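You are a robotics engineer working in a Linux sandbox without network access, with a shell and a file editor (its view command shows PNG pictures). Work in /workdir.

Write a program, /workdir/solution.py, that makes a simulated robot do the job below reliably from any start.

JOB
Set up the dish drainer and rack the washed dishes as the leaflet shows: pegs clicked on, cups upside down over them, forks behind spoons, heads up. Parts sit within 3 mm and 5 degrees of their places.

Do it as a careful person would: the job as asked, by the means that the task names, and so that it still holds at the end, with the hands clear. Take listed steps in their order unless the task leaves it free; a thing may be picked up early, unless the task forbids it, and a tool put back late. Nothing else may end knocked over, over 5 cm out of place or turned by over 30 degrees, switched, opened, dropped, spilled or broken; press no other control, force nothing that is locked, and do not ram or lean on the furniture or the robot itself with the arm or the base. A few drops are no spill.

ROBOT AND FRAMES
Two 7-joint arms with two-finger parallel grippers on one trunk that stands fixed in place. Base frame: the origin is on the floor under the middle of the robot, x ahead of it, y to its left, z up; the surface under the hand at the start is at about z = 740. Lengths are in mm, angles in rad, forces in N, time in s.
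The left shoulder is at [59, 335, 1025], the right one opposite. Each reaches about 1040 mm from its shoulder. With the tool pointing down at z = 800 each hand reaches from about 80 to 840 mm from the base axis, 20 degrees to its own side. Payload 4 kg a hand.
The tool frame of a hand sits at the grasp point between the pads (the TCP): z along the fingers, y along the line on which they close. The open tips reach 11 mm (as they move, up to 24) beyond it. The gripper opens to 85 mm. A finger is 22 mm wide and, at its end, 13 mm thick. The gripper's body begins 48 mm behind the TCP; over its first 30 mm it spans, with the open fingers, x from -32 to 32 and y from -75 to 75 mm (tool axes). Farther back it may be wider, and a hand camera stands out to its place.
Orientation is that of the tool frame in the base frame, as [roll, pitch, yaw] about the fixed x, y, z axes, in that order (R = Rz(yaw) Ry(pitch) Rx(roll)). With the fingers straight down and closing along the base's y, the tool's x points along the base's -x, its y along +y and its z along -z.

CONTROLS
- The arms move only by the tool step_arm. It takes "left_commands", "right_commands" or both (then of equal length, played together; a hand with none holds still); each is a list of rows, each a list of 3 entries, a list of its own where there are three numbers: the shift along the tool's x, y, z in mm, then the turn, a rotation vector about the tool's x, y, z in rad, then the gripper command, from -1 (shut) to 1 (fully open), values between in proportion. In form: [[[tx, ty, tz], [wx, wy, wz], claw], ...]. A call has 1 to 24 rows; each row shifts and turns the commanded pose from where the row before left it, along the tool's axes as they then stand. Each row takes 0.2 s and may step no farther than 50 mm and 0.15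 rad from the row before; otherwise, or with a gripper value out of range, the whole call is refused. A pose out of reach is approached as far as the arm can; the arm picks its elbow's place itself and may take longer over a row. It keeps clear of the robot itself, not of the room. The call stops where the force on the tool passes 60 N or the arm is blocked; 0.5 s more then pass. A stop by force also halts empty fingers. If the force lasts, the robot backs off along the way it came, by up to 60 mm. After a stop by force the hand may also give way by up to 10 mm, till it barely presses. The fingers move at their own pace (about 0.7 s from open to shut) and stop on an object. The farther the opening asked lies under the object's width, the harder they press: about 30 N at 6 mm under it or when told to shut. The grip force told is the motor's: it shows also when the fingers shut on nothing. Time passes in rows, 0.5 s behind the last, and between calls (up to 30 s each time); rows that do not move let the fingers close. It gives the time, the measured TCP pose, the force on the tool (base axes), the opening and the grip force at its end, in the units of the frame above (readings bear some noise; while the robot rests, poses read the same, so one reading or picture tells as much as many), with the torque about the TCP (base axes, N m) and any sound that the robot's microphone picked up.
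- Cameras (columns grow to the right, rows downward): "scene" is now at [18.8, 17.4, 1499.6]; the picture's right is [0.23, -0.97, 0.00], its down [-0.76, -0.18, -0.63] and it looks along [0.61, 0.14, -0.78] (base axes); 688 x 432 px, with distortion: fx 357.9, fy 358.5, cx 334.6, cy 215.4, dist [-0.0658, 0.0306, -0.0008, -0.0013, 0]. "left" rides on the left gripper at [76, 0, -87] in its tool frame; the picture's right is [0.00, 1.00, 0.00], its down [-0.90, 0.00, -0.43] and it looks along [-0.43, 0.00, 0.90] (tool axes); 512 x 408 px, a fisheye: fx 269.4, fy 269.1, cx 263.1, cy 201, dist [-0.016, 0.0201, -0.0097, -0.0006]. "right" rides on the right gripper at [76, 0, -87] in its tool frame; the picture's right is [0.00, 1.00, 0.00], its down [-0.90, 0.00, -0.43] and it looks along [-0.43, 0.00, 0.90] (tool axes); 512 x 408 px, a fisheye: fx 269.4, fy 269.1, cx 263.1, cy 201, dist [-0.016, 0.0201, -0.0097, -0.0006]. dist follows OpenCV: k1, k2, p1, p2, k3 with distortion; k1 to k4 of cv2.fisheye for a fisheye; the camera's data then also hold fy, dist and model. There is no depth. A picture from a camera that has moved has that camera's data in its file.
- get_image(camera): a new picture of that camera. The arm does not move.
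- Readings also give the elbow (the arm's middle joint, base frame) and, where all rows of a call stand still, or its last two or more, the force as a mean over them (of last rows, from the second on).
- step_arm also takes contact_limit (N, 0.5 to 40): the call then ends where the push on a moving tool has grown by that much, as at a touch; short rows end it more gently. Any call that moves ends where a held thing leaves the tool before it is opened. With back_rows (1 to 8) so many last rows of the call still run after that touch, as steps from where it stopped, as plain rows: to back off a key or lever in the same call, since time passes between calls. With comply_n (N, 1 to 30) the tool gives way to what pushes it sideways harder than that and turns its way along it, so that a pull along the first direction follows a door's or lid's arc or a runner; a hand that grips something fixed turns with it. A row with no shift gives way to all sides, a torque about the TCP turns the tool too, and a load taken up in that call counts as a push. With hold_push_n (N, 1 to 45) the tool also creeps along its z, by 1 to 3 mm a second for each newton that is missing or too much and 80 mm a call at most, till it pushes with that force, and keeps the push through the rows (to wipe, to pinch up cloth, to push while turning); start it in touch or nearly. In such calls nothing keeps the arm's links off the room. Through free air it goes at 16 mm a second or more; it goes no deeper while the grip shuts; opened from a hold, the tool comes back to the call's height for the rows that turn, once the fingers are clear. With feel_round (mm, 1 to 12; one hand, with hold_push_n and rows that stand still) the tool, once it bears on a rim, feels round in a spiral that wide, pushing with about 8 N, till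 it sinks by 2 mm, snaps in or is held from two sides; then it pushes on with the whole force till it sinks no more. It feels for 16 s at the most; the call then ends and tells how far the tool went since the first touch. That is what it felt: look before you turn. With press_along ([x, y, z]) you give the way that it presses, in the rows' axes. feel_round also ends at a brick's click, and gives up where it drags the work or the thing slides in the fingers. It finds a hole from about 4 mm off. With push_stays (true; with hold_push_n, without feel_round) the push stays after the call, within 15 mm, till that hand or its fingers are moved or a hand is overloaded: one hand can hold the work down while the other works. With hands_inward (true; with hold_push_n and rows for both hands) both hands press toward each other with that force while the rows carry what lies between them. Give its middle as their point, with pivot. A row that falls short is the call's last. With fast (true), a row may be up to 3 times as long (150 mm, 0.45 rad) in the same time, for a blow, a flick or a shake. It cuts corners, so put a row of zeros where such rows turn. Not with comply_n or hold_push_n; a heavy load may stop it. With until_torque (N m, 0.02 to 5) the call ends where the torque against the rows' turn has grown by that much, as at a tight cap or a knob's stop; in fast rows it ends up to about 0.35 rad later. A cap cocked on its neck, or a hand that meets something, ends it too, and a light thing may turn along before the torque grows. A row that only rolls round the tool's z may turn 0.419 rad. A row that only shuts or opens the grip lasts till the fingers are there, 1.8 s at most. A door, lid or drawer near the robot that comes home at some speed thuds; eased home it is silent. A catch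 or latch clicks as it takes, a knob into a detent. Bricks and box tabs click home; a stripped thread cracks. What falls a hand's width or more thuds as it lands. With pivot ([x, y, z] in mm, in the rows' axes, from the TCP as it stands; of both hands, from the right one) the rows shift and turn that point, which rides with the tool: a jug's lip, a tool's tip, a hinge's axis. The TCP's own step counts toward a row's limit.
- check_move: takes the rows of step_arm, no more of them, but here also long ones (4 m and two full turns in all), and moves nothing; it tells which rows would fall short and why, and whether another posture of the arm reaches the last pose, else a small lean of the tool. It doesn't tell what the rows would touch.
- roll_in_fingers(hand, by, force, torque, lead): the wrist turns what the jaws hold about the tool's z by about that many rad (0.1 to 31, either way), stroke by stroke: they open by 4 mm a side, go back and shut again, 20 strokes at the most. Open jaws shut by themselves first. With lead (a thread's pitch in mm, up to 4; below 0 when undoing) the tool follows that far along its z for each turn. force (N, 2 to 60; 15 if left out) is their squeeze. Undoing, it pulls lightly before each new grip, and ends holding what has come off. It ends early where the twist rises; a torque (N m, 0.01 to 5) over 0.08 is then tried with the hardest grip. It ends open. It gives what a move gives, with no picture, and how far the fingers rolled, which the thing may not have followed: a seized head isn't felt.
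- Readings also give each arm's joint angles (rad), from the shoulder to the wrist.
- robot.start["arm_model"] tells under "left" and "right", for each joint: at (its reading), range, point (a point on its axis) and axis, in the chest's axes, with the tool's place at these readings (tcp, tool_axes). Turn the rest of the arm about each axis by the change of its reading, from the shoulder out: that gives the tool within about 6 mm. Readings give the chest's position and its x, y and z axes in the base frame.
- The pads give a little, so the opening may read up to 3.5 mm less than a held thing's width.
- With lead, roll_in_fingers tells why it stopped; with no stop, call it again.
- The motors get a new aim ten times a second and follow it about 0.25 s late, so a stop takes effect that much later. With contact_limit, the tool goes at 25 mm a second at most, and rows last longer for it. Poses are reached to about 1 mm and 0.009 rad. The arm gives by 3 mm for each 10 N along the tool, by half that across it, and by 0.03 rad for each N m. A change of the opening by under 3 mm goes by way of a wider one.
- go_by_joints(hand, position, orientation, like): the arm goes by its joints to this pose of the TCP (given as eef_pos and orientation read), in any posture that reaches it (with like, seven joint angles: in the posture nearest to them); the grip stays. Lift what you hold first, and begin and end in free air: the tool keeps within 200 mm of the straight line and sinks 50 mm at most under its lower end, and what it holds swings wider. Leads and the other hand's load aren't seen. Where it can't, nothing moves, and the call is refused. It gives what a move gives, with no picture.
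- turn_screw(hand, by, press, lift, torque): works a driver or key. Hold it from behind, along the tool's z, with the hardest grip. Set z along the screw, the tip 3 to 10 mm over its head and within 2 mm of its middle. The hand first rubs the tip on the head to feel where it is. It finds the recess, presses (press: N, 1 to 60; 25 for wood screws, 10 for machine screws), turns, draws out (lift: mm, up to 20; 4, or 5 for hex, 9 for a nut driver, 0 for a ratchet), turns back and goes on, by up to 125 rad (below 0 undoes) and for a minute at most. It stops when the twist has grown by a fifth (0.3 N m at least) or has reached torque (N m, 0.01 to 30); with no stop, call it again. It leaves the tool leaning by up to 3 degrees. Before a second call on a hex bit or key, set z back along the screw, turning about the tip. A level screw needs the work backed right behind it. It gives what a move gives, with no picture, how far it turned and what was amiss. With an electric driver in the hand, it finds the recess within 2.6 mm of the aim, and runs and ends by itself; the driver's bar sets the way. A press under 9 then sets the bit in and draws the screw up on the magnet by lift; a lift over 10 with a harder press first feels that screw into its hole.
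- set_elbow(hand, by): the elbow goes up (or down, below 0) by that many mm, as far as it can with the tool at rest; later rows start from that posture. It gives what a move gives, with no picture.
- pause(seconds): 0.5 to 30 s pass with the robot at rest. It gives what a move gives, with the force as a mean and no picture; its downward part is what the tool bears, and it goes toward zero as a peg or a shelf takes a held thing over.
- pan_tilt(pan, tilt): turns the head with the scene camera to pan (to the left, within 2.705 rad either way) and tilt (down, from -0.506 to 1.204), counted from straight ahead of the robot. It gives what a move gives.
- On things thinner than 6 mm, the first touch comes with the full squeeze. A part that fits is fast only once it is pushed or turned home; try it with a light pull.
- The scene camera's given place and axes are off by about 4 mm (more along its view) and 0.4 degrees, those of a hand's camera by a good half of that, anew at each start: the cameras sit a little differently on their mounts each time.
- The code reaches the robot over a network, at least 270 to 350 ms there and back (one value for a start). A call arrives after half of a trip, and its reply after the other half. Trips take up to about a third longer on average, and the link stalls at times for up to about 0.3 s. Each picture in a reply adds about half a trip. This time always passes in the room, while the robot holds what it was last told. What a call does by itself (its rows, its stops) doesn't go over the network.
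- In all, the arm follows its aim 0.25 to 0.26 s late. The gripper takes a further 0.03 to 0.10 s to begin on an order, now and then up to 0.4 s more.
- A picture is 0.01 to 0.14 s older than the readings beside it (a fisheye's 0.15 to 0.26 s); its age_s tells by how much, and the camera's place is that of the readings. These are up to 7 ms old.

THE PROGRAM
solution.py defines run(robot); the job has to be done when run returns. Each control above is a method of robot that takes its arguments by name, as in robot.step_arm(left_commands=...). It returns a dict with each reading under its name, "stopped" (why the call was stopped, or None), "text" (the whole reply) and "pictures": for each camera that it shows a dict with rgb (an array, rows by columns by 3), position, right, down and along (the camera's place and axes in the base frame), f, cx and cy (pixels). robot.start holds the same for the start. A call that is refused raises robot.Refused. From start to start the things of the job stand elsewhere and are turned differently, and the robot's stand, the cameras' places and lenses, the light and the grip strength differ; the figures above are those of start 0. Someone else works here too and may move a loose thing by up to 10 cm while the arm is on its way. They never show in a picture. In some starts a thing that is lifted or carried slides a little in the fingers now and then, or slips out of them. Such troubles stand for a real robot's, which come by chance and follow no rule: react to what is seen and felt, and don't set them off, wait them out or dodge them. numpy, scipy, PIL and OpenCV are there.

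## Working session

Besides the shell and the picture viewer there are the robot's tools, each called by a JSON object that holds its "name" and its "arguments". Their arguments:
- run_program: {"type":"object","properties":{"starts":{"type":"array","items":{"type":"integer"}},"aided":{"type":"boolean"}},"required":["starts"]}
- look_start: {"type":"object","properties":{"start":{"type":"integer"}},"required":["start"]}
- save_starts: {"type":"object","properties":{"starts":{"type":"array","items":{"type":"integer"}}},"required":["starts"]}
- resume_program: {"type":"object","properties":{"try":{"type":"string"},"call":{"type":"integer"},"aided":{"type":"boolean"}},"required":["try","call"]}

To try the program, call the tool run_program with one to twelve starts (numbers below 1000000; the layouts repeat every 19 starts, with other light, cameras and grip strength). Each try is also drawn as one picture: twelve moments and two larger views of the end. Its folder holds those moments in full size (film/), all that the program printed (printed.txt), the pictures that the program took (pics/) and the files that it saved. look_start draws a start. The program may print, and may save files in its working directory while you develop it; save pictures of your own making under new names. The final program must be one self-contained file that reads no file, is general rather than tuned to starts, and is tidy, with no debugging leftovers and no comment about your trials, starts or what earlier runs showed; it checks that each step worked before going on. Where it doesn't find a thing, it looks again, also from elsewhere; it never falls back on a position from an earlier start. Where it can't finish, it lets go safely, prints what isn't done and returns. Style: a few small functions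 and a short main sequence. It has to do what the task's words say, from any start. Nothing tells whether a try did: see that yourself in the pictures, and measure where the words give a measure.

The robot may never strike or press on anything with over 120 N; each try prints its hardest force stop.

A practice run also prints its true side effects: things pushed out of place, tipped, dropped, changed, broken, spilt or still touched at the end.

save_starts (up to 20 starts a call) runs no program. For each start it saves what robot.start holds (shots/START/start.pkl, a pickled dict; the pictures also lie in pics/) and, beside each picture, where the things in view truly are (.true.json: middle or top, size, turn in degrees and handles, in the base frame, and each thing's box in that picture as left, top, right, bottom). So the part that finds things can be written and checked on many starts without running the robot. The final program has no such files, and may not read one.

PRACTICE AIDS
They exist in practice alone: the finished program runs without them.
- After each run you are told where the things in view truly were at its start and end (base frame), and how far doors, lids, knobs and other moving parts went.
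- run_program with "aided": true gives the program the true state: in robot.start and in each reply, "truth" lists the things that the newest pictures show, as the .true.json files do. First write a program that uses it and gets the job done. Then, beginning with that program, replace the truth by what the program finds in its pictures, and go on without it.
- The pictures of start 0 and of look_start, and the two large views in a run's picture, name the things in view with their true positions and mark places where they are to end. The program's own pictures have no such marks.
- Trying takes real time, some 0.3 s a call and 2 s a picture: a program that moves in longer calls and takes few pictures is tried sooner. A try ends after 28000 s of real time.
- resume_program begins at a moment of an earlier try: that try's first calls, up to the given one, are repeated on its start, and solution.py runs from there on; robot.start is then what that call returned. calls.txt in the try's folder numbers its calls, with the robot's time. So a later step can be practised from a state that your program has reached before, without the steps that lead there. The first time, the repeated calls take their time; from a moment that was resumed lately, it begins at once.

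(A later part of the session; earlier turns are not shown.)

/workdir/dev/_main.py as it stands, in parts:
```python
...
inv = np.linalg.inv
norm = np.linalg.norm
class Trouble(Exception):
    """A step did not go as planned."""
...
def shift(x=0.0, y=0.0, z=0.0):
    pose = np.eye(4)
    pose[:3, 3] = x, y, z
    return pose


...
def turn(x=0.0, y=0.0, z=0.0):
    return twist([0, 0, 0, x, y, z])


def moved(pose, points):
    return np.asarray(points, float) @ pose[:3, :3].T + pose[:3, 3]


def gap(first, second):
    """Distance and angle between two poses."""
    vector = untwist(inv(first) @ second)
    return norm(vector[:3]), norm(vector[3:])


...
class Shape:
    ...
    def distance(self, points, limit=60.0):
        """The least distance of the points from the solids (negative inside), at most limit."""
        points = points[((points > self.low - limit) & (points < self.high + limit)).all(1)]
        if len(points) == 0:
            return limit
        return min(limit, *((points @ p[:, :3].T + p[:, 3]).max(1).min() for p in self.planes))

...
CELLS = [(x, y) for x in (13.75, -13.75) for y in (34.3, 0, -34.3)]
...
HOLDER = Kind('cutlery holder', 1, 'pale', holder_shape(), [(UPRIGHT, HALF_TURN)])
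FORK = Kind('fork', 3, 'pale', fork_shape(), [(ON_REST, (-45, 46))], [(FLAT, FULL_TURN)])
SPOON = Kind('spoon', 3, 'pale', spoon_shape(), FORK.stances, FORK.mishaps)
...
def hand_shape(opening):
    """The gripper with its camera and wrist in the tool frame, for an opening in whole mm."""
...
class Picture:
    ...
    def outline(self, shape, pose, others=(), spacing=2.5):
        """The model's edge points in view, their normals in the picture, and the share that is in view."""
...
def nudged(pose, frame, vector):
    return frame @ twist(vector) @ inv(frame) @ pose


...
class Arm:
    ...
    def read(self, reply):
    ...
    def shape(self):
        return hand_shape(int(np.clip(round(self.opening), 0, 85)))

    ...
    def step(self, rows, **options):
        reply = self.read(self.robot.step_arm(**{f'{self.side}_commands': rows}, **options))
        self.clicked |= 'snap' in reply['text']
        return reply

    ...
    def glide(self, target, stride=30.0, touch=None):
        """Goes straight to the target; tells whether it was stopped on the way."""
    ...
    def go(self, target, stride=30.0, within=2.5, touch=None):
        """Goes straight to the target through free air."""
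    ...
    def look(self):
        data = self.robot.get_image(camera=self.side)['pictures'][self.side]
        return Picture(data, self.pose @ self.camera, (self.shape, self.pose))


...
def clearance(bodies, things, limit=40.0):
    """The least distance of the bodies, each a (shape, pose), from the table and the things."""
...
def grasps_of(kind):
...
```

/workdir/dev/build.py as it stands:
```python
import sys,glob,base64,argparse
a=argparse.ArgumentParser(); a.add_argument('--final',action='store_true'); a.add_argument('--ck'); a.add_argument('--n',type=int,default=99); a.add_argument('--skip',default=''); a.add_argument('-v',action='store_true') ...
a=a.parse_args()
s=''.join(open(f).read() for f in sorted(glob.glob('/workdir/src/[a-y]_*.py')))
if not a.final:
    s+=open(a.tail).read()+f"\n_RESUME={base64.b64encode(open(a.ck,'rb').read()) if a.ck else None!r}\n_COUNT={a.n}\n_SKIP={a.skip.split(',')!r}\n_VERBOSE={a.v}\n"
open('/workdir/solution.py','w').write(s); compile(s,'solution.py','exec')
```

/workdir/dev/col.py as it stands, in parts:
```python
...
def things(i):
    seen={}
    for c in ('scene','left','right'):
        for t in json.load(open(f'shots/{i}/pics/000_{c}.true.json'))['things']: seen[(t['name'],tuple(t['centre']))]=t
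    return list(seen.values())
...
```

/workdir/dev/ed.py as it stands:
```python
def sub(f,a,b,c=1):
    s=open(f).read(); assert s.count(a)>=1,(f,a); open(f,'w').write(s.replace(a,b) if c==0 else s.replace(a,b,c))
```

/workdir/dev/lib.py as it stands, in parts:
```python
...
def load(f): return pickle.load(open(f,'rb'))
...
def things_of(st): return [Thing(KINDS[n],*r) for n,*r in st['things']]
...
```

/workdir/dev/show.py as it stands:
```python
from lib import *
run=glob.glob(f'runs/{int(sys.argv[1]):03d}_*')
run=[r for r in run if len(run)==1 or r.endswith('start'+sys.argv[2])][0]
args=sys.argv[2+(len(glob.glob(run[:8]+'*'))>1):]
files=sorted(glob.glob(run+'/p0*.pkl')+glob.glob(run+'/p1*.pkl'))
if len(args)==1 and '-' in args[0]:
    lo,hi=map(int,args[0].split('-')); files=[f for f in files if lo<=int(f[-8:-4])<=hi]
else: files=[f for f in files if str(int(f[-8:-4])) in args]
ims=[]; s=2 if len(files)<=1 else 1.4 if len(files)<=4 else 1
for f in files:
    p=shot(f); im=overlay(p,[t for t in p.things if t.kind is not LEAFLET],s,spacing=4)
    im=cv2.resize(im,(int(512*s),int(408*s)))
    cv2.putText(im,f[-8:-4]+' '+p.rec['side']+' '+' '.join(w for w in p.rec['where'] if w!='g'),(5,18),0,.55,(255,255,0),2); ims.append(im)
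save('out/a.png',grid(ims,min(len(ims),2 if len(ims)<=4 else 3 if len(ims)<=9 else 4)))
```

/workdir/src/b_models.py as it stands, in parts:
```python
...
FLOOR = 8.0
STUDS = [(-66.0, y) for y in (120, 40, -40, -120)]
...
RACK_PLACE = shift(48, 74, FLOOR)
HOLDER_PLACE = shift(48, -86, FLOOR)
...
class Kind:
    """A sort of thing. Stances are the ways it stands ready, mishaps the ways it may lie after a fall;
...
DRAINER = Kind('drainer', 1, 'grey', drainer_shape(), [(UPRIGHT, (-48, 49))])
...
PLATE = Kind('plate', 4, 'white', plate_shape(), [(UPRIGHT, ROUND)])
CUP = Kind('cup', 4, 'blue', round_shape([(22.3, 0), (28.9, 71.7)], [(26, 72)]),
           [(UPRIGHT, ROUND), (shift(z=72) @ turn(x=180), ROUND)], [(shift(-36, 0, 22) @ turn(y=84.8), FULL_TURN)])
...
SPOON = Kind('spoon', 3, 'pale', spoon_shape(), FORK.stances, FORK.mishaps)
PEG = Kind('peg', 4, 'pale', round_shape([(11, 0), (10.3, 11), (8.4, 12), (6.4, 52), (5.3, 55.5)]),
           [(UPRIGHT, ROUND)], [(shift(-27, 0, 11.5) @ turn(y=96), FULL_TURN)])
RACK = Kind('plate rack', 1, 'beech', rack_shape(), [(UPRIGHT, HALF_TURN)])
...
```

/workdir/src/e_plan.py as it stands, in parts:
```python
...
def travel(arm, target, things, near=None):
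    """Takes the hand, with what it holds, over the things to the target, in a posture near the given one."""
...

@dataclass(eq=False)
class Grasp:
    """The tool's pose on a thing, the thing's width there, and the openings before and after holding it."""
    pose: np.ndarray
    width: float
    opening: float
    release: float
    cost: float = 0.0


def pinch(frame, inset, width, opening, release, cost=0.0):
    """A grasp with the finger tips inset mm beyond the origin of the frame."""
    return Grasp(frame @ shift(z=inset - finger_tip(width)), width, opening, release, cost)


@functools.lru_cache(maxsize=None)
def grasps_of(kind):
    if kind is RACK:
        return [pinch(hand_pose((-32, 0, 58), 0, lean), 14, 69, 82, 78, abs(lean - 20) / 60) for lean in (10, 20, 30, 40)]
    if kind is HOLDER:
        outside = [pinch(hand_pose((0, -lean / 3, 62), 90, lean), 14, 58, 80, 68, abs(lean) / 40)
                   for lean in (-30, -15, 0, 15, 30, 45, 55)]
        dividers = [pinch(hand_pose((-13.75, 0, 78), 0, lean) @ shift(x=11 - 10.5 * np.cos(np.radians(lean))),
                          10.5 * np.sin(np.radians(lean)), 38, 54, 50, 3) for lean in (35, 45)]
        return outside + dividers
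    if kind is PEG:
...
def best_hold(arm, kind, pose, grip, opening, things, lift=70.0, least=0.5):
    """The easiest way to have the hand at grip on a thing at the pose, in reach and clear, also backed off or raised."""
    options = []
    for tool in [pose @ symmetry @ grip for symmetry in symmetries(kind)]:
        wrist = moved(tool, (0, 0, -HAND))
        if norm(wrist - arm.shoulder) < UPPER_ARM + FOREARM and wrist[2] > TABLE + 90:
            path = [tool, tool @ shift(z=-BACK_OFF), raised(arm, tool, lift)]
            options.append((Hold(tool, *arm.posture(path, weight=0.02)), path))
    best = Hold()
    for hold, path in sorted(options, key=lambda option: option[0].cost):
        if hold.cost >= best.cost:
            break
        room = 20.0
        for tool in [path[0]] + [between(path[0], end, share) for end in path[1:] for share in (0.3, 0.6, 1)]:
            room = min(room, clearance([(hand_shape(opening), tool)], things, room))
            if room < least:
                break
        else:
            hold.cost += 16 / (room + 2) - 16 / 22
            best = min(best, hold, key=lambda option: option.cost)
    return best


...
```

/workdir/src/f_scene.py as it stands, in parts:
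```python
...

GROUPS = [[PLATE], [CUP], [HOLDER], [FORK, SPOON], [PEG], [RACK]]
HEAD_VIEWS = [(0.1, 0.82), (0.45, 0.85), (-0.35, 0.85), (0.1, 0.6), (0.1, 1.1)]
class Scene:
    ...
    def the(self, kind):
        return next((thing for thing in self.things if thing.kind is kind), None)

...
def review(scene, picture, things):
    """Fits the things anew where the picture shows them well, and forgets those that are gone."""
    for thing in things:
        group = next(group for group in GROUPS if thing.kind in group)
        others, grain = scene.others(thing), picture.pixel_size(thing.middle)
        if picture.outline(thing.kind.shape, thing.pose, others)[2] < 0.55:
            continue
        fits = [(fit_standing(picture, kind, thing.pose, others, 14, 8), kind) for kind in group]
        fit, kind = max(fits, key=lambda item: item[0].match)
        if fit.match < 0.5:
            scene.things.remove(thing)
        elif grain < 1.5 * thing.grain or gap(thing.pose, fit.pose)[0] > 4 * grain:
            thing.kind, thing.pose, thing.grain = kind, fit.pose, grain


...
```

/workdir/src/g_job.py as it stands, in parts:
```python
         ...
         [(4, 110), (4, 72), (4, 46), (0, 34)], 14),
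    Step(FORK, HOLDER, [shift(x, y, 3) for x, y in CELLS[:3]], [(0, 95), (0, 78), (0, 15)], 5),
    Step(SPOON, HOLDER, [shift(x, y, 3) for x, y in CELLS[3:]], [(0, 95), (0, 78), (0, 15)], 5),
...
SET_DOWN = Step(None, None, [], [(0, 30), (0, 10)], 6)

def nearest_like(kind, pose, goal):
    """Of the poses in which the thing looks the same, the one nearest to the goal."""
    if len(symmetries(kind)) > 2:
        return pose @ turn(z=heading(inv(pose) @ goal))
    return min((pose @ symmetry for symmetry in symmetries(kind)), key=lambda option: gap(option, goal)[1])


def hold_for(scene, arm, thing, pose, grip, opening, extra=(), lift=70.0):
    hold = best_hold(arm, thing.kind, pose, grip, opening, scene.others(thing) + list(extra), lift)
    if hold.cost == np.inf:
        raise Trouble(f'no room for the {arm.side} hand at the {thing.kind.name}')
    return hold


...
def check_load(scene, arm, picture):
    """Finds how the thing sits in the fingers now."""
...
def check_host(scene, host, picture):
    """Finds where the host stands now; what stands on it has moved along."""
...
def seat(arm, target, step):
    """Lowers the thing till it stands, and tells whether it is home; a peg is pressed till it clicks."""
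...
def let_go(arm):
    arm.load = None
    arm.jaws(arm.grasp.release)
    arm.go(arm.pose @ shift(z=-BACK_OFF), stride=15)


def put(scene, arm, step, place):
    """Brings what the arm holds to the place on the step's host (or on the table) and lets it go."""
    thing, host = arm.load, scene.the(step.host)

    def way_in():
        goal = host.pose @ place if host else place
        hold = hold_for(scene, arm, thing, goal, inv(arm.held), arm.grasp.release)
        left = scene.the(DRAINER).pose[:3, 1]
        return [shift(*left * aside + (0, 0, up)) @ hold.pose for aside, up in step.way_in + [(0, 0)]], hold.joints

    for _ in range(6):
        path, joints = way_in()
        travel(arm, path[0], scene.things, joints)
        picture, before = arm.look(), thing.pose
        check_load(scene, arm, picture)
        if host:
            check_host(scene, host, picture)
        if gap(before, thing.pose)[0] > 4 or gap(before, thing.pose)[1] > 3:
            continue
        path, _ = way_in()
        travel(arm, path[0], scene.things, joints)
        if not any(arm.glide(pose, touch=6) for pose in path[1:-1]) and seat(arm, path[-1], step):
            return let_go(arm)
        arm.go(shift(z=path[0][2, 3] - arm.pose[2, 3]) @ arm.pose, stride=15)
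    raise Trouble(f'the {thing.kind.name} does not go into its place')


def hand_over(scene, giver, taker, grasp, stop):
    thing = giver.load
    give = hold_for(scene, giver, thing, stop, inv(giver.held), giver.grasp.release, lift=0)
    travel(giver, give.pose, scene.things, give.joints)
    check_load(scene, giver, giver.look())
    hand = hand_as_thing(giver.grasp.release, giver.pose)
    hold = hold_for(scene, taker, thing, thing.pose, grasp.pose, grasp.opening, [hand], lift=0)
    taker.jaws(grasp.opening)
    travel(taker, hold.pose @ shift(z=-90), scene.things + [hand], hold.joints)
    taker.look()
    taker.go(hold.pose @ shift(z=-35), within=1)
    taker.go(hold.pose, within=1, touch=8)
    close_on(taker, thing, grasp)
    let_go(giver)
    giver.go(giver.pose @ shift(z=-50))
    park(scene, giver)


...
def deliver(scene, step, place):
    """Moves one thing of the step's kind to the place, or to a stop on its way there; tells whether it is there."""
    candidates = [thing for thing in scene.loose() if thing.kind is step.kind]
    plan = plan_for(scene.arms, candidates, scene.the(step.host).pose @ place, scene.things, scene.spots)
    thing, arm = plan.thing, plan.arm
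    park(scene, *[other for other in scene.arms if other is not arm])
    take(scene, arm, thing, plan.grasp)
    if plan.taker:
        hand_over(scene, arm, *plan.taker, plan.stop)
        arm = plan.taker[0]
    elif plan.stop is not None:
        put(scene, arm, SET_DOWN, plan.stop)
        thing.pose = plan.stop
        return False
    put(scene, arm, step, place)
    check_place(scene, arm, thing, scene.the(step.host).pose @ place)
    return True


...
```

View /workdir/out/a.png

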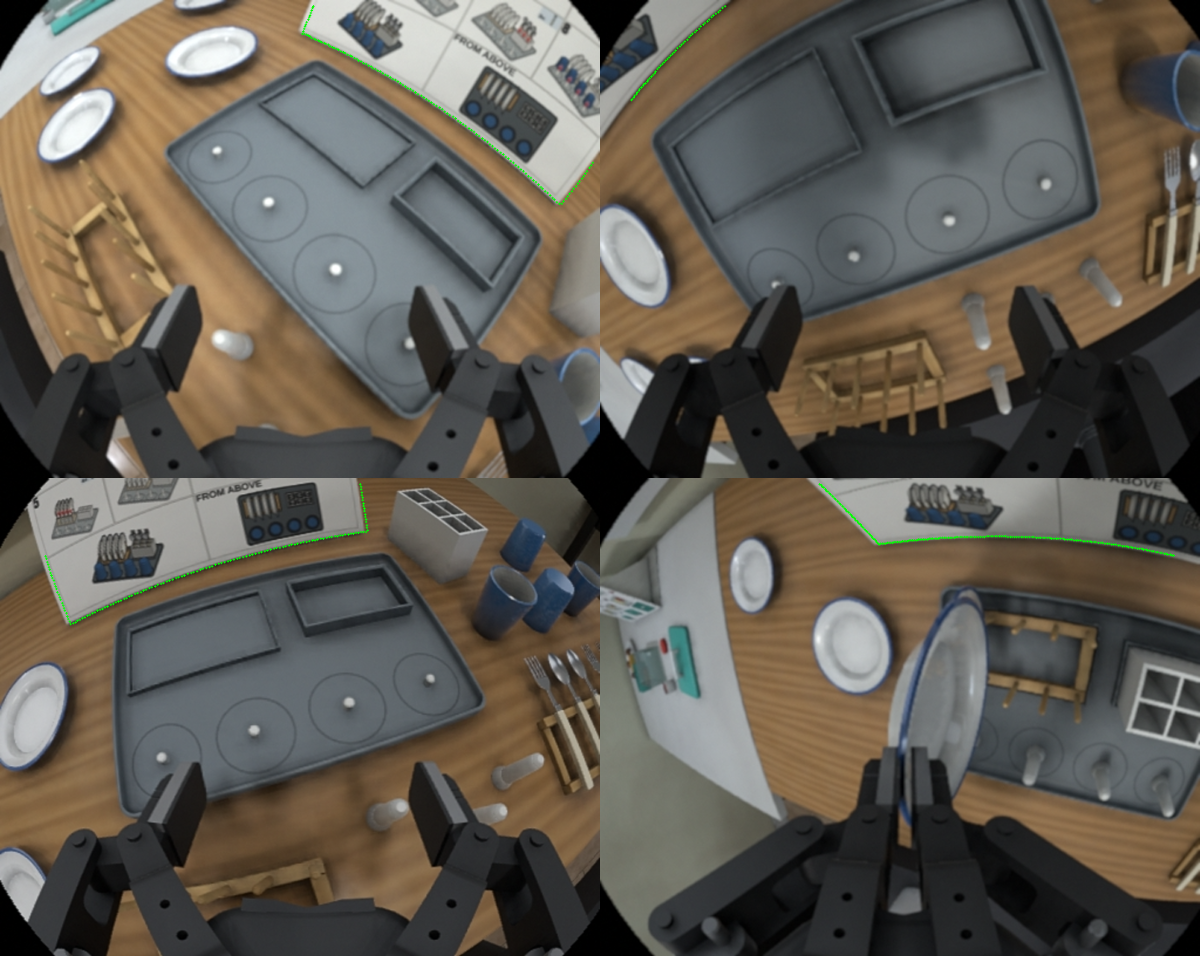

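```bash
cd /workdir; python dev/build.py --ck runs/016_start2/ck0230.pkl --n 4
```

```text
(no output)
```

{"name": "resume_program", "arguments": {"try": "016_start2", "call": 230}}

```text
start 2: the program ran to its end; ended at 821 s after 117 calls; force stops 0; side effects: none; picture: runs/017_start2/film.png
truly, at the start (base frame, mm): dish drainer middle [536.0, 111.0, 752.0], turned -95.0 degrees; plate rack middle [336.0, 222.0, 778.0], turned -97.0 degrees; small plate middle [386.0, 446.0, 752.0], turned 175.0 degrees; small plate middle [427.0, 624.0, 752.0], turned 71.0 degrees; small plate middle [589.0, 395.0, 752.0], turned -34.0 degrees; small plate middle [714.0, 592.0, 752.0], turned -120.0 degrees; juice cup middle [499.0, -127.0, 776.0], turned -90.0 degrees; juice cup middle [492.0, -225.0, 776.0], turned -86.0 degrees; juice cup middle [491.0, -326.0, 776.0], turned -96.0 degrees; juice cup middle [598.0, -302.0, 776.0], turned -86.0 degrees; cutlery holder middle [632.0, -132.0, 779.0], turned 7.0 degrees; fork middle [362.0, -125.0, 758.0], turned 82.0 degrees; fork middle [344.0, -250.0, 758.0], turned 82.0 degrees; fork middle [338.0, -291.0, 758.0], turned 82.0 degrees; spoon middle [356.0, -167.0, 758.0], turned 82.0 degrees; spoon middle [350.0, -208.0, 758.0], turned 82.0 degrees
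truly, at the end (base frame, mm): dish drainer middle [536.0, 111.0, 752.0], turned -95.0 degrees; plate rack middle [592.0, 181.0, 786.0], turned 85.0 degrees; small plate middle [596.0, 230.0, 820.0], turned -5.0 degrees; small plate middle [593.0, 198.0, 820.0], turned 176.0 degrees; small plate middle [588.0, 134.0, 821.0], turned -6.0 degrees; small plate middle [591.0, 166.0, 820.0], turned 175.0 degrees; juice cup middle [499.0, -127.0, 776.0], turned -90.0 degrees; juice cup middle [492.0, -225.0, 776.0], turned -86.0 degrees; juice cup middle [491.0, -326.0, 776.0], turned -96.0 degrees; juice cup middle [598.0, -302.0, 776.0], turned -86.0 degrees; cutlery holder middle [577.0, 21.0, 787.0], turned 85.0 degrees; fork middle [594.0, 54.0, 829.0], turned 86.0 degrees; fork middle [599.0, 20.0, 829.0], turned 85.0 degrees; fork middle [338.0, -291.0, 758.0], turned 82.0 degrees; spoon middle [356.0, -167.0, 758.0], turned 82.0 degrees; spoon middle [350.0, -208.0, 758.0], turned 82.0 degrees
.6 -0.2 34. ] to [-0.3  0.6 -0.3] 0.1deg F [0.3 0.9 0. ]
[261 624s]   place [ 0.2  1.2  0.  -0.   0.   0. ] match 0.84 view 0.81 dr [-0.3  0.6 -0.3]
[261 624s] checkpoint real 191s
[261 624s] PLAN plate@[587. 395. 751.] left grasp 1 cost 4.0  None 1s
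[265 635s]   review plate:1.8
[267 638s]   review plate:1.0
[271 644s]   closed 6.5 of 4 slide [-0.3 -0.   0.4  0.   0.1  0. ] F [ 0.1 -1.   2.3]
[273 646s]   load [-0.3  2.3 -3.  11.4  0.   0. ] match 0.66 view 0.76 open 4.6
[277 660s]   load [-0.3  1.3  6.5  0.2  0.   0. ] match 0.94 view 0.76 open 4.6
[277 660s]   host [-0.1  0.2  0.   0.   0.  -0. ] match 0.85 view 0.32
[279 663s]   load [ 0.1  0.   0.  -0.   0.   0. ] match 0.91 view 0.76 open 4.6
[279 663s]   host [-0.1  0.1  0.   0.  -0.  -0. ] match 0.88 view 0.32
[284 675s]   seat True from [ 0.4 -0.3 35.1] to [ 0.6  0.  -0.8] 0.2deg F [-0.3  0.1  0.9]
[287 679s]   place [ 1.   2.6 -0.  -0.   0.  -0. ] match 0.63 view 0.85 dr [ 0.6 -0.2 -0.8]
[287 679s] checkpoint real 271s
[287 679s] PLAN fork@[ 363. -125.  758.] right grasp 2 cost 4.4  None 1s
[292 698s]   review fork:0.7 spoon:1.7 spoon:2.1 fork:3.9 cup:- cup:- spoon:3.9!
[294 701s]   review fork:0.6 spoon:- spoon:1.0 fork:0.6 cup:- cup:- fork:0.5
[299 710s]   closed 11.5 of 11.4 slide [ 0.2  0.  -0.1 -0.   0.1  0. ] F [ 0.3 -0.6  0. ]
[301 712s]   load [ 0.4  0.4 -0.3 -0.  -0.1  0.4] match 0.93 view 0.68 open 11.5
[307 729s]   load [ 0.1 -0.   0.1 -0.   0.  -0. ] match 0.74 view 0.67 open 11.5
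[307 729s]   host [-0.2 -0.  -0.  -0.  -0.   0. ] match 0.90 view 0.03
[311 739s]   seat True from [ 0.6  0.9 14.5] to [0.2 0.1 3.4] 0.8deg F [-0.2 -0.2  1.5]
[314 743s]   place [ 0.  -0.1  0.  -0.  -0.   0. ] match 0.74 view 0.40 dr [0.4 0.2 3.6]
[314 743s] checkpoint real 369s
[314 743s] PLAN fork@[ 345. -250.  758.] right grasp 2 cost 6.1  None 1s
[319 764s]   review fork:0.7 spoon:0.8 fork:1.4 spoon:2.5 spoon:0.4 cup:-
[321 768s]   review fork:0.3 spoon:- fork:- spoon:1.0 spoon:1.4 cup:-
[326 777s]   closed 12.1 of 11.4 slide [-0.2  0.   0.2 -0.   0.1  0. ] F [-0.2  0.2 -0.3]
[328 778s]   load [-2.3  0.4 -0.7 -0.1  1.4  0.1] match 0.96 view 0.68 open 12.1
[334 797s]   load [ 0.1 -0.   0.1  0.   0.1 -0. ] match 0.81 view 0.68 open 12.1
[334 797s]   host [0. 0. 0. 0. 0. 0.] match 0.00 view 0.00
[338 807s]   seat True from [ 1.1 -1.5 14.2] to [ 0.7  0.3 -0.1] 0.3deg F [ 0.2 -0.8  1.6]
[341 810s]   place [ 7.3  0.  -0.  -0.   0.   0. ] match 0.80 view 0.40 dr [ 0.8  0.3 -0. ]
[341 810s] checkpoint real 452s
```

```bash
cd /workdir; cat out/d1.txt out/d2.txt | cut -c1-330; python dev/show.py 17 294 301 307 314 334 341
```

```text
== 2 tray [536. 111.] -5 sim 885s real 127s rack:l0=1 lder:r2=0 peg:l0=1 peg:l0=1 peg:l0=1 peg:l1=2 late:l1=3 late:l1=4 late:l1=4 late:l1=4 fork:r2=4 fork:r2=6 fork:r2=6 poon:r2=4 poon:r4=8 poon:r4=8 cup:r1=1 cup:r1=1 cup:r4>1=7 cup:r4>1=6
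== 1 tray [594.  82.] 1 sim 883s real 142s rack:l0=1 lder:r2=1 peg:l0=1 peg:l0=1 peg:l0=1 peg:r0=1 late:l1=3 late:l1=4 late:l1=4 late:r1=4 fork:r2=4 fork:r2=6 fork:r2=6 poon:r2=4 poon:r4=8 poon:r4=7 cup:r1=0 cup:r1=0 cup:r4>1=7 cup:r4>1=6
== 3 tray [592. 142.] -0 sim 880s real 150s rack:l0=1 lder:r3=1 peg:l0=1 peg:l0=1 peg:l0=1 peg:l0=1 late:l1=3 late:l1=4 late:l1=4 late:l1=4 fork:r2=4 fork:r2=6 fork:r2=6 poon:r2=4 poon:r4=8 poon:r4=7 cup:r1=1 cup:r2=1 cup:r4>1=7 cup:r4>1=6
== 4 tray [594. 137.] -4 sim 901s real 155s rack:l0=1 lder:r3=1 peg:l0=1 peg:l0=1 peg:l0=1 peg:r0=1 late:l1=3 late:l1=4 late:l1=4 late:l1=4 fork:r2=4 fork:r2=6 fork:r2=6 poon:r2=4 poon:r4=8 poon:r4=7 cup:r1=1 cup:r2=1 cup:r4>1=7 cup:r4>1=6
== 10 tray [654.   9.] -1 sim 884s real 121s rack:l0=1 lder:r7=4 peg:l0=1 peg:r0=1 peg:r0=0 peg:r0=1 late:r1=3 late:r1=4 late:l0=4 late:l0=4 fork:r2=4 fork:r2=5 fork:r2=5 poon:r2=3 poon:r4=7 poon:r4=7 cup:r1=0 cup:r1=0 cup:r4>1=7 cup:r4>1=6
== 11 tray [661.  14.] -9 sim 892s real 144s rack:l0=1 lder:r7=4 peg:l0=1 peg:l0=1 peg:r0=0 peg:r0=1 late:r1=3 late:l0=4 late:l0=4 late:l0=4 fork:r2=4 fork:r2=5 fork:r2=5 poon:r2=3 poon:r4=7 poon:r4=7 cup:r1=0 cup:r1=0 cup:r4>1=7 cup:r4>1=6
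== 12 tray [577.  18.] 7 sim 897s real 107s rack:l0=1 lder:r2=0 peg:l0=1 peg:r0=1 peg:r0=1 peg:r0=1 late:r0=3 late:l0=4 late:l0=4 late:r0=5 fork:r2=4 fork:r2=6 fork:r2=6 poon:r2=4 poon:r4=8 poon:r4=8 cup:r1=0 cup:r1=0 cup:r4>1=7 cup:r4>1=6
== 13 tray [596.  81.] -5 sim 901s real 141s rack:l0=1 lder:r4=2 peg:l0=1 peg:l0=1 peg:l0=1 peg:r0=1 late:l1=3 late:l1=4 late:l1=4 late:l1=4 fork:r2=4 fork:r2=6 fork:r2=6 poon:r2=4 poon:r4=8 poon:r4=7 cup:r1=0 cup:r1=0 cup:r4>1=7 cup:r4>1=6
```

View /workdir/out/a.png

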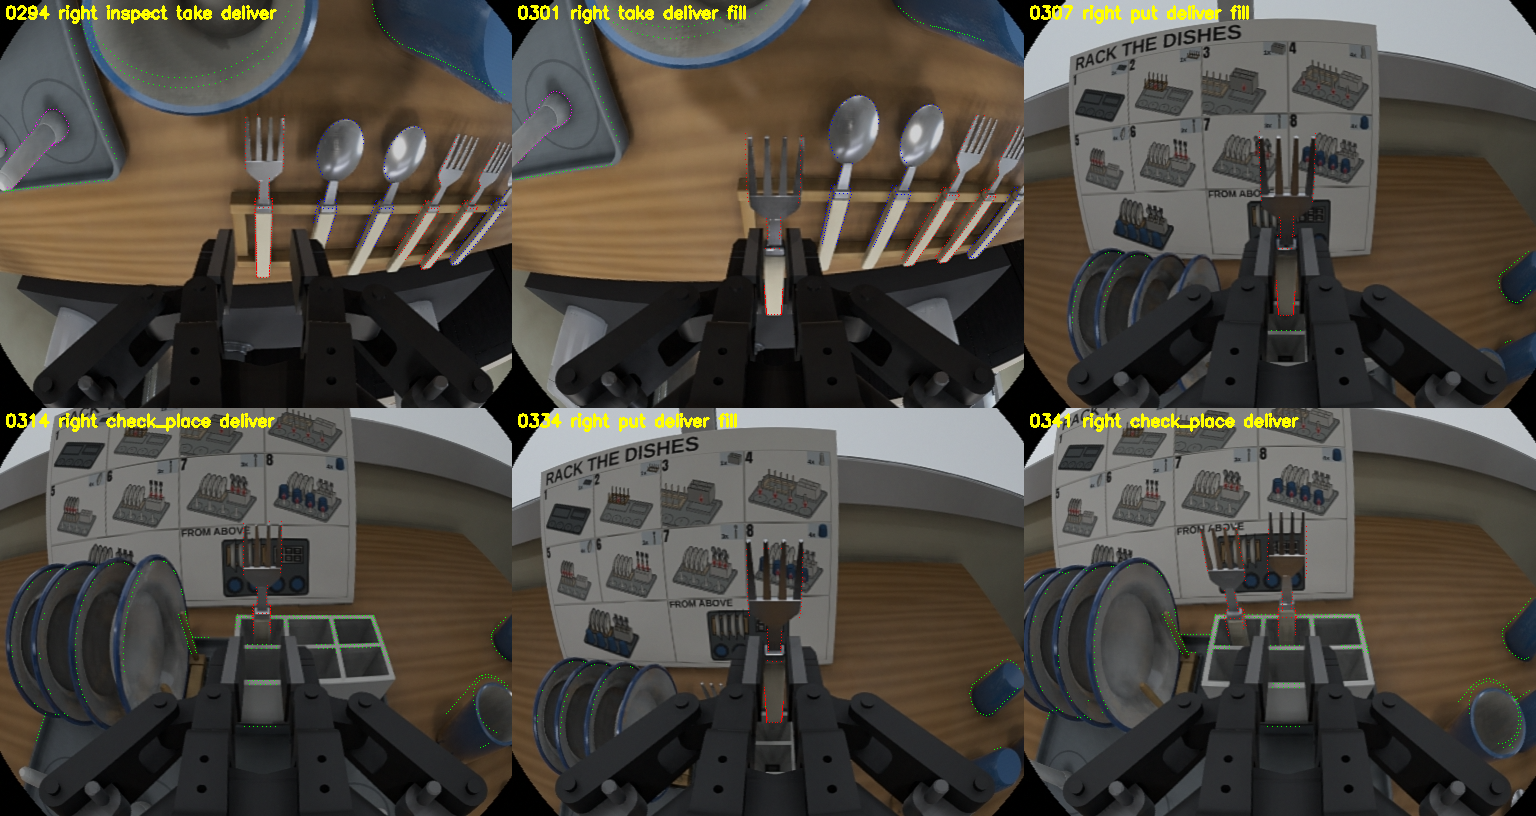

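```bash
cd /workdir; python - <<'E'
import sys; sys.path.insert(0,'dev')
from ed import sub
sub('src/g_job.py',"(0, 15)], 5)","(0, 20)], 10)",0)
sub('src/f_scene.py',"""        if picture.outline(thing.kind.shape, thing.pose, others)[2] < 0.55:
            continue
""","""        in_view = picture.outline(thing.kind.shape, thing.pose, others)[2]
        if in_view < 0.3:
            continue
""")
sub('src/f_scene.py',"""        if fit.match < 0.5:
            scene.things.remove(thing)
""","""        if in_view < 0.55:
            if fit.match > 0.7 and kind is thing.kind and 3 * grain < thing.grain:
                thing.pose, thing.grain = fit.pose, 3 * grain
        elif fit.match < 0.5:
            scene.things.remove(thing)
""")
E
python dev/build.py --ck runs/017_start2/ck0341.pkl --n 8
```

```text
(no output)
```

{"name": "resume_program", "arguments": {"try": "017_start2", "call": 341}}

```text
start 2: the program ran to its end; ended at 974 s after 73 calls; force stops 0; side effects: dr spoon1 is still touched; picture: runs/018_start2/film.png
truly, at the start (base frame, mm): dish drainer middle [536.0, 111.0, 752.0], turned -95.0 degrees; plate rack middle [336.0, 222.0, 778.0], turned -97.0 degrees; small plate middle [386.0, 446.0, 752.0], turned 175.0 degrees; small plate middle [427.0, 624.0, 752.0], turned 71.0 degrees; small plate middle [589.0, 395.0, 752.0], turned -34.0 degrees; small plate middle [714.0, 592.0, 752.0], turned -120.0 degrees; juice cup middle [499.0, -127.0, 776.0], turned -90.0 degrees; juice cup middle [492.0, -225.0, 776.0], turned -86.0 degrees; juice cup middle [491.0, -326.0, 776.0], turned -96.0 degrees; juice cup middle [598.0, -302.0, 776.0], turned -86.0 degrees; cutlery holder middle [632.0, -132.0, 779.0], turned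 7.0 degrees; fork middle [362.0, -125.0, 758.0], turned 82.0 degrees; fork middle [344.0, -250.0, 758.0], turned 82.0 degrees; fork middle [338.0, -291.0, 758.0], turned 82.0 degrees; spoon middle [356.0, -167.0, 758.0], turned 82.0 degrees; spoon middle [350.0, -208.0, 758.0], turned 82.0 degrees
truly, at the end (base frame, mm): dish drainer middle [536.0, 111.0, 752.0], turned -95.0 degrees; plate rack middle [591.0, 181.0, 786.0], turned 85.0 degrees; small plate middle [596.0, 230.0, 820.0], turned -6.0 degrees; small plate middle [593.0, 198.0, 820.0], turned 176.0 degrees; small plate middle [588.0, 134.0, 821.0], turned -6.0 degrees; small plate middle [591.0, 166.0, 820.0], turned 175.0 degrees; juice cup middle [499.0, -127.0, 776.0], turned -90.0 degrees; juice cup middle [492.0, -225.0, 776.0], turned -86.0 degrees; juice cup middle [491.0, -326.0, 776.0], turned -96.0 degrees; juice cup middle [598.0, -302.0, 776.0], turned -86.0 degrees; cutlery holder middle [577.0, 21.0, 787.0], turned 85.0 degrees; fork middle [585.0, 55.0, 829.0], turned 85.0 degrees; fork middle [599.0, 21.0, 829.0], turned 85.0 degrees; fork middle [586.0, -13.0, 829.0], turned 85.0 degrees; spoon middle [355.0, -167.0, 797.0], turned 81.0 degrees; spoon middle [350.0, -208.0, 758.0], turned 82.0 degrees
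losed 11.9 of 11.4 slide [-0.7  0.  -0.3 -0.   0.3  0. ] F [-0.4 -0.1  0.3]
[355 841s]   load [-4.2  0.4  0.4 -0.1  1.4  0. ] match 0.94 view 0.70 open 11.9
[361 862s]   load [ 0.  0. -0. -0.  0.  0.] match 0.84 view 0.69 open 11.9
[361 862s]   host [0. 0. 0. 0. 0. 0.] match 0.00 view 0.00
[365 871s]   seat True from [-0.9  0.8 20.2] to [ 0.9  0.9 -0.4] 0.3deg F [-0.7 -0.1  0.4]
[368 874s]   place [-0.1  1.3  0.  -0.  -0.   0. ] match 0.81 view 0.46 dr [ 0.9  1.  -0.4]
[368 874s] checkpoint real 290s
[368 874s] PLAN spoon@[ 332. -333.  758.] right grasp 2 cost 4.0  None 2s
[373 896s]   review spoon:0.2 spoon:1.1 spoon:0.3 cup:-
[375 898s]   review spoon:0.4 spoon:0.2 spoon:0.6 cup:-
[381 909s]   closed 12.0 of 11.4 slide [ 0.   0.  -0.4 -0.  -0.   0. ] F [-0.2  0.6  0. ]
[383 911s]   load [ 0.2  0.3 -1.5 -0.2  0.9 -0.2] match 0.96 view 0.65 open 12.0
[389 930s]   load [-0.4  0.  -0.   0.   0.1  0. ] match 0.83 view 0.66 open 12.0
[389 930s]   host [0. 0. 0. 0. 0. 0.] match 0.00 view 0.00
[393 940s]   seat True from [-0.7 -0.1 21.3] to [ 0.5 -0.1  3. ] 0.1deg F [-0.5  0.5  1.3]
[396 943s]   place [ 0.  0. -0. -0. -0. -0.] match 0.72 view 0.46 dr [ 0.4 -0.1  2.9]
[396 943s] checkpoint real 396s
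[396 943s] PLAN spoon@[ 357. -168.  758.] right grasp 4 cost 8.1  None 1s
[401 960s]   review spoon:0.6 spoon:0.7 cup:- cup:-
[403 963s]   review spoon:0.2 spoon:- cup:- cup:-
[408 972s]   closed 11.9 of 11.4 slide [ 0.6 -0.   0.2  0.  -0.1 -0. ] F [ 0.1 -0.2 -0.8]
[410 973s]   load [-0.6  0.4 -2.2 -0.1  1.2  0.1] match 0.97 view 0.69 open 11.9
no room for the right hand at the spoon
(most recent call last):
  File "solution.py", line 1463, in run
    if n < _COUNT and step.kind.name not in _SKIP: fill(sc, step, place); n += 1
                                                   ~~~~^^^^^^^^^^^^^^^^^
  File "solution.py", line 1431, in g
    r = f(*a, **k)
  File "solution.py", line 1362, in fill
    if deliver(scene, step, place):
       ~~~~~~~^^^^^^^^^^^^^^^^^^^^
  File "solution.py", line 1354, in deliver
    put(scene, arm, step, place)
    ~~~^^^^^^^^^^^^^^^^^^^^^^^^^
  File "solution.py", line 1299, in put
    path, joints = way_in()
                   ~~~~~~^^
  File "solution.py", line 1294, in way_in
    hold = hold_for(scene, arm, thing, goal, inv(arm.held), arm.grasp.release)
  File "solution.py", line 1212, in hold_for
    raise Trouble(f'no room for the {arm.side} hand at the {thing.kind.name}')
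<run_path>.Trouble: no room for the right hand at the spoon
```

```bash
cd /workdir; cat out/d1.txt out/d2.txt | cut -c1-330 | grep -A3 -E "^== (5|6|7|8|9|14|15|16|17|18) " | grep -E "FAIL|^== (5|6|7|8|9|14|15|16|17|18) "; cat > dev/t2.py <<'E'
from lib import *
T=things_of(load('runs/018_start2/ck0396.pkl')); H=[t for t in T if t.kind is HOLDER][0]
for k,c in ((FORK,1),(SPOON,3),(SPOON,4)):
  for gi in (0,2,4):
    g=grasps_of(k)[gi]; goal=H.pose@shift(*CELLS[c],3); tool=goal@g.pose
    o=[t for t in T if norm(t.pose[:3,3]-goal[:3,3])>5 and t.placed and (k is SPOON or t.kind is not SPOON)]
    r=sorted([(round(clearance([(hand_shape(18),tool)],[t]),1),t.kind.name) for t in o])[:3]
    sk=hand_shape(18).skin; t=[t for t in o if round(clearance([(hand_shape(18),tool)],[t]),1)==r[0][0]][0]
    d=[t.kind.shape.distance(moved(inv(t.pose)@tool,[p])) for p in sk]
    print(k.name,c,gi,r,sk[np.argmin(d)])
E
python dev/t2.py
```

```text
== 5 tray [539. 124.] -0 sim 899s real 180s rack:l0=1 lder:r2=0 peg:l0=1 peg:l0=1 peg:l0=1 peg:r0=1 late:l1=3 late:l1=4 late:l1=4 late:l1=4 fork:r2=4 fork:r2=6 fork:r2=6 poon:r2=4 poon:r4=8 poon:r4=8 cup:r1=1 cup:r2=1 cup:r4>1=7 cup:r4>1=6
== 6 tray [682. -32.] 3 sim 895s real 157s rack:l0=1 lder:r0=2 peg:l0=1 peg:r0=1 peg:r0=0 peg:r0=1 late:r0=3 late:r0=4 late:r0=4 late:l1=6 fork:r2=3 fork:r2=5 fork:r2=5 poon:r2=3 poon:r4=7 poon:r4=6 cup:r1=0 cup:r1=0 cup:r4>1=7 cup:r4>1=6
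== 7 tray [491.  30.] -2 sim 915s real 153s rack:l0=1 lder:r2=0 peg:l0=1 peg:l0=1 peg:r0=1 peg:r1=2 late:r1=3 late:l1=4 late:l1=4 late:l1=4 fork:r2=5 fork:r2=7 fork:r2=7 poon:r2=4 poon:r4=9 poon:r4=9 cup:r1=0 cup:r1=1 cup:r4>1=7 cup:r4>1=7
== 8 tray [734.  60.] -0 sim 880s real 114s rack:l1=0 lder:r7=4 peg:l0=1 peg:l0=1 peg:l0=1 peg:r0=1 late:r1=3 late:l0=4 late:l0=4 late:l1=4 fork:r2=4 fork:r2=5 fork:r2=5 poon:r2=3 poon:r4=7 poon:r4=7 cup:r1=0 cup:r1=0 cup:r4>1=7 cup:r5>1=7
== 14 tray [679.  91.] 3 sim 883s real 165s rack:l0=0 lder:r7=4 peg:l0=0 peg:l0=1 peg:l0=1 peg:r0=0 late:l0=3 late:l0=4 late:l0=4 late:r0=4 fork:r2=4 fork:r2=5 fork:r2=5 poon:r2=3 poon:r4=7 poon:r4=7 cup:r1=0 cup:r1=0 cup:r4>1=7 cup:r4>1=6
== 15 tray [554.  28.] 1 sim 903s real 156s rack:l0=1 lder:r2=0 peg:r0=1 peg:l0=1 peg:r0=1 peg:r0=1 late:r1=3 late:l1=4 late:l1=4 late:l1=4 fork:r2=4 fork:r2=6 fork:r2=6 poon:r2=4 poon:r4=8 poon:r4=8 cup:r1=0 cup:r1=0 cup:r4>1=7 cup:r4>1=7
== 16 tray [727.  26.] 4 sim 885s real 151s rack:l1=1 lder:r7=3 peg:l0=1 peg:l0=1 peg:r0=1 peg:r0=0 late:r1=3 late:l0=4 late:l1=4 late:l1=5 fork:r2=3 fork:r2=5 fork:r2=5 poon:r2=3 poon:r4=7 poon:r4=6 cup:r1=0 cup:r2=0 cup:r4>1=7 cup:r4>1=6
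== 17 tray [546.  85.] 3 sim 893s real 110s rack:l0=1 lder:r2=0 peg:l0=1 peg:l0=1 peg:l0=1 peg:r0=2 late:l1=3 late:l1=4 late:l1=4 late:l1=4 fork:r2=4 fork:r2=6 fork:r2=6 poon:r2=4 poon:r4=8 poon:r4=8 cup:r1=0 cup:r1=1 cup:r4>1=7 cup:r4>1=7
fork 1 0 [(np.float64(5.1), 'cutlery holder'), (np.float64(6.6), 'fork'), (np.float64(6.6), 'fork')] [-11.   -14.94  24.04]
fork 1 2 [(np.float64(4.7), 'cutlery holder'), (np.float64(6.6), 'fork'), (np.float64(6.6), 'fork')] [-11.   -14.94  24.04]
fork 1 4 [(np.float64(4.4), 'cutlery holder'), (np.float64(6.6), 'fork'), (np.float64(6.6), 'fork')] [-11.   -14.94  24.04]
spoon 3 0 [(np.float64(5.1), 'cutlery holder'), (np.float64(9.7), 'plate'), (np.float64(17.4), 'fork')] [-11.   -14.94  24.04]
spoon 3 2 [(np.float64(4.7), 'cutlery holder'), (np.float64(9.6), 'plate'), (np.float64(18.3), 'fork')] [-11.   -14.94  24.04]
spoon 3 4 [(np.float64(4.4), 'cutlery holder'), (np.float64(9.6), 'plate'), (np.float64(12.0), 'peg')] [-11.   -14.94  24.04]
spoon 4 0 [(np.float64(5.1), 'cutlery holder'), (np.float64(6.6), 'spoon'), (np.float64(17.4), 'fork')] [-11.   -14.94  24.04]
spoon 4 2 [(np.float64(4.7), 'cutlery holder'), (np.float64(6.6), 'spoon'), (np.float64(18.3), 'fork')] [-11.   -14.94  24.04]
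spoon 4 4 [(np.float64(4.4), 'cutlery holder'), (np.float64(6.6), 'spoon'), (np.float64(16.1), 'peg')] [-11.   -14.94  24.04]
```

```bash
cd /workdir; python - <<'E'
import sys; sys.path.insert(0,'dev')
from ed import sub
s=open('src/g_job.py').read()
a=s.index("@dataclass\nclass Step"); b=s.index("def nearest_like")
s=s[:a]+'''@dataclass
class Step:
    """Things of a kind go to places on their host. way_in leads there by offsets (to the left, up, lean to
    the right), and play is how far above or below its place a thing may meet its seat."""
    kind: Kind
    host: Kind
    places: list
    way_in: list
    play: float


PAST_HEADS = [(-4, 95, 7), (-4, 78, 7), (-1, 40, 7), (0, 18, 0)]
STEPS = [
    Step(RACK, DRAINER, [RACK_PLACE], [(0, 25, 0), (0, 8, 0)], 2.5),
    Step(HOLDER, DRAINER, [HOLDER_PLACE], [(0, 35, 0), (0, 19, 0)], 4),
    Step(PEG, DRAINER, [shift(x, y, FLOOR) for x, y in STUDS], [(0, 30, 0), (0, 13, 0)], 3),
    Step(PLATE, RACK, [shift(0, y + 12, 72) @ turn(x=90) for y in (48, 16, -16, -48)],
         [(4, 110, 0), (4, 72, 0), (4, 46, 0), (0, 34, 0)], 14),
    Step(FORK, HOLDER, [shift(x, y, 3) for x, y in CELLS[:3]], PAST_HEADS, 10),
    Step(SPOON, HOLDER, [shift(x, y, 3) for x, y in CELLS[3:]], PAST_HEADS, 10),
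    Step(CUP, DRAINER, [shift(x, y, FLOOR + 72) @ turn(x=180) for x, y in STUDS[::-1]], [(0, 75, 0), (0, 12, 0)], 6),
]


'''+s[b:]
a=s.index("def put("); b=s.index("def hand_over")
s=s[:a]+'''def put(scene, arm, step, place):
    """Brings what the arm holds to the place on the step's host and lets it go."""
    thing, host = arm.load, scene.the(step.host)

    def way_in():
        hold = hold_for(scene, arm, thing, host.pose @ place, inv(arm.held), arm.grasp.release)
        frame = host.pose @ shift(*place[:3, 3])
        return [nudged(hold.pose, frame, (0, aside, up, lean, 0, 0)) for aside, up, lean in step.way_in + [(0, 0, 0)]], hold

    for _ in range(6):
        path, hold = way_in()
        travel(arm, path[0], scene.things, hold.joints)
        picture, before = arm.look(), thing.pose
        check_load(scene, arm, picture)
        check_host(scene, host, picture)
        if gap(before, thing.pose)[0] > 8 or gap(before, thing.pose)[1] > 4:
            continue
        path, hold = way_in()
        travel(arm, path[0], scene.things, hold.joints)
        if not any(arm.glide(pose, touch=6) for pose in path[1:-1]) and seat(arm, path[-1], step):
            return let_go(arm)
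        arm.go(shift(z=path[0][2, 3] - arm.pose[2, 3]) @ arm.pose, stride=15)
    raise Trouble(f'the {thing.kind.name} does not go into its place')


def set_down(scene, arm, stop):
    """Stands what the arm holds on the table."""
    thing = arm.load
    for height in (60, 25):
        hold = hold_for(scene, arm, thing, stop, inv(arm.held), arm.grasp.release)
        travel(arm, shift(z=height) @ hold.pose, scene.things, hold.joints)
        with contextlib.suppress(Trouble):
            check_load(scene, arm, arm.look())
    arm.glide(shift(z=-20) @ hold.pose, touch=4)
    let_go(arm)
    thing.pose, thing.grain = stop, np.inf


'''+s[b:]
s=s.replace("        put(scene, arm, SET_DOWN, plan.stop)\n        thing.pose = plan.stop\n","        set_down(scene, arm, plan.stop)\n")
open('src/g_job.py','w').write(s)
sub('src/e_plan.py',"    options = []\n    for tool in","    options = []\n    if kind in CUTLERY:\n        things = [thing for thing in things if not (thing.placed and thing.kind in CUTLERY)]\n    for tool in")
sub('src/b_models.py',"PEG = Kind(","CUTLERY = [FORK, SPOON]\nPEG = Kind(")
sub('src/f_scene.py',"[HOLDER], [FORK, SPOON], [PEG]","[HOLDER], CUTLERY, [PEG]")
E
python dev/build.py --ck runs/018_start2/ck0396.pkl --n 8
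```

```text
(no output)
```

{"name": "resume_program", "arguments": {"try": "018_start2", "call": 396}}

```text
start 2: the program ran to its end; ended at 1350 s after 180 calls; force stops 0; side effects: none; picture: runs/019_start2/film.png
truly, at the start (base frame, mm): dish drainer middle [536.0, 111.0, 752.0], turned -95.0 degrees; plate rack middle [336.0, 222.0, 778.0], turned -97.0 degrees; small plate middle [386.0, 446.0, 752.0], turned 175.0 degrees; small plate middle [427.0, 624.0, 752.0], turned 71.0 degrees; small plate middle [589.0, 395.0, 752.0], turned -34.0 degrees; small plate middle [714.0, 592.0, 752.0], turned -120.0 degrees; juice cup middle [499.0, -127.0, 776.0], turned -90.0 degrees; juice cup middle [492.0, -225.0, 776.0], turned -86.0 degrees; juice cup middle [491.0, -326.0, 776.0], turned -96.0 degrees; juice cup middle [598.0, -302.0, 776.0], turned -86.0 degrees; cutlery holder middle [632.0, -132.0, 779.0], turned 7.0 degrees; fork middle [362.0, -125.0, 758.0], turned 82.0 degrees; fork middle [344.0, -250.0, 758.0], turned 82.0 degrees; fork middle [338.0, -291.0, 758.0], turned 82.0 degrees; spoon middle [356.0, -167.0, 758.0], turned 82.0 degrees; spoon middle [350.0, -208.0, 758.0], turned 82.0 degrees
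truly, at the end (base frame, mm): dish drainer middle [536.0, 111.0, 752.0], turned -95.0 degrees; plate rack middle [592.0, 181.0, 786.0], turned 85.0 degrees; small plate middle [596.0, 230.0, 820.0], turned -6.0 degrees; small plate middle [593.0, 198.0, 820.0], turned 176.0 degrees; small plate middle [588.0, 134.0, 821.0], turned -6.0 degrees; small plate middle [591.0, 166.0, 820.0], turned 176.0 degrees; juice cup middle [477.0, 157.0, 784.0], turned 40.0 degrees; juice cup middle [470.0, 74.0, 784.0], turned -75.0 degrees; juice cup middle [484.0, 234.0, 784.0], turned 76.0 degrees; juice cup middle [464.0, -4.0, 784.0], turned -31.0 degrees; cutlery holder middle [577.0, 21.0, 787.0], turned 85.0 degrees; fork middle [585.0, 55.0, 829.0], turned 85.0 degrees; fork middle [599.0, 21.0, 829.0], turned 85.0 degrees; fork middle [597.0, -13.0, 829.0], turned 85.0 degrees; spoon middle [572.0, 21.0, 829.0], turned 85.0 degrees; spoon middle [569.0, -12.0, 829.0], turned 86.0 degrees

[472 1116s]   place [ 1.7 -0.3 -0.  -0.   0.   0. ] match 0.76 view 0.65 dr [0.4 1.3 2.1]
[472 1116s] checkpoint real 390s
[472 1116s] PLAN cup@[ 494. -226.  776.] right grasp 1 cost 0.7  None 4s
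[477 1128s]   review cup:1.7 cup:0.6 cup:-
[479 1130s]   review cup:1.8 cup:0.2 cup:-
[483 1138s]   closed 51.3 of 49 slide [0.1 0.  0.  0.  0.2 0. ] F [ 0.2 -1.2 -0.3]
[485 1140s]   load [ 3.   0.3 -1.3 -0.1 -2.7 -0. ] match 0.86 view 0.94 open 51.3
[489 1147s]   load [ 0.1 -0.  -0.1  0.   0.1  0. ] match 0.79 view 0.94 open 51.3
[489 1147s]   host [ 0.3 -0.4 -0.  -0.   0.  -0. ] match 0.83 view 0.32
[492 1156s]   seat True from [-0.4 -1.  12.5] to [-0.2  1.7  2.5] 0.1deg F [ 0.1  1.2 -0.7]
[495 1159s]   place [ 1.2 -1.2 -0.  -0.  -0.   0. ] match 0.75 view 0.61 dr [-0.2  1.7  2.5]
[495 1159s] checkpoint real 455s
[495 1159s] PLAN cup@[ 500. -128.  776.] right grasp 4 cost 7.1 stop 1 4s
[500 1173s]   review cup:0.4
[502 1175s]   review cup:0.2
[506 1182s]   closed 56.0 of 57 slide [ 0.2  0.   0.4  0.  -0.1  0. ] F [ 0.1 -0.5 -0.1]
[508 1184s]   load [-0.3  0.  -0.2  0.  -0.1  0. ] match 0.54 view 0.90 open 56.0
[511 1193s]   load [ 0.4  0.  -0.1 -0.   0.   0. ] match 0.63 view 0.90 open 56.0
[517 1209s]   closed 50.4 of 49 slide [ 0.2  0.  -0.1  0.   0.1  0. ] F [0.5 0.  0.1]
[524 1232s]   load [ 4.2  0.3 -1.6  0.1 -3.   0.1] match 0.72 view 0.90 open 50.4
[524 1232s]   host [ 0.  -0.3  0.  -0.   0.  -0. ] match 0.73 view 0.34
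[527 1241s]   seat True from [ 1.1  1.8 10.2] to [1.  0.7 3.2] 0.2deg F [-0.3 -1.3  0.6]
[530 1244s]   place [ 0.   2.9 -0.   0.   0.   0. ] match 0.58 view 0.59 dr [1.  0.7 3.2]
[530 1244s] checkpoint real 585s
[530 1244s] PLAN cup@[ 499. -328.  776.] right grasp 4 cost 6.4 stop 1 2s
[535 1262s]   review cup:8.3
[537 1264s]   review cup:0.1
[541 1272s]   closed 56.3 of 57 slide [ 0.6  0.  -0.1  0.  -0.2  0. ] F [ 0.1  0.3 -0.2]
[543 1273s]   load [ 0.   0.4  0.   0.1 -0.8  0. ] match 0.62 view 0.90 open 56.3
[547 1286s]   load [-0.   0.  -0.  -0.   0.5  0. ] match 0.70 view 0.90 open 56.3
[555 1305s]   closed 51.2 of 49 slide [ 0.   0.   0.1  0.  -0.2  0. ] F [0.1 1.1 0. ]
[563 1328s]   load [ 4.5  0.  -0.8 -0.1 -3.6 -0. ] match 0.80 view 0.90 open 51.2
[563 1328s]   host [-0.4 -0.5  0.  -0.   0.   0.1] match 0.81 view 0.28
[566 1337s]   seat True from [ 0.4 -0.7 13.1] to [ 0.3 -1.8  3. ] 0.3deg F [ 0.8 -0.3 -0.5]
[569 1340s]   place [ 0.5 -1.  -0.   0.  -0.   0. ] match 0.52 view 0.52 dr [ 0.3 -1.7  2.9]
[569 1340s] checkpoint real 724s
```

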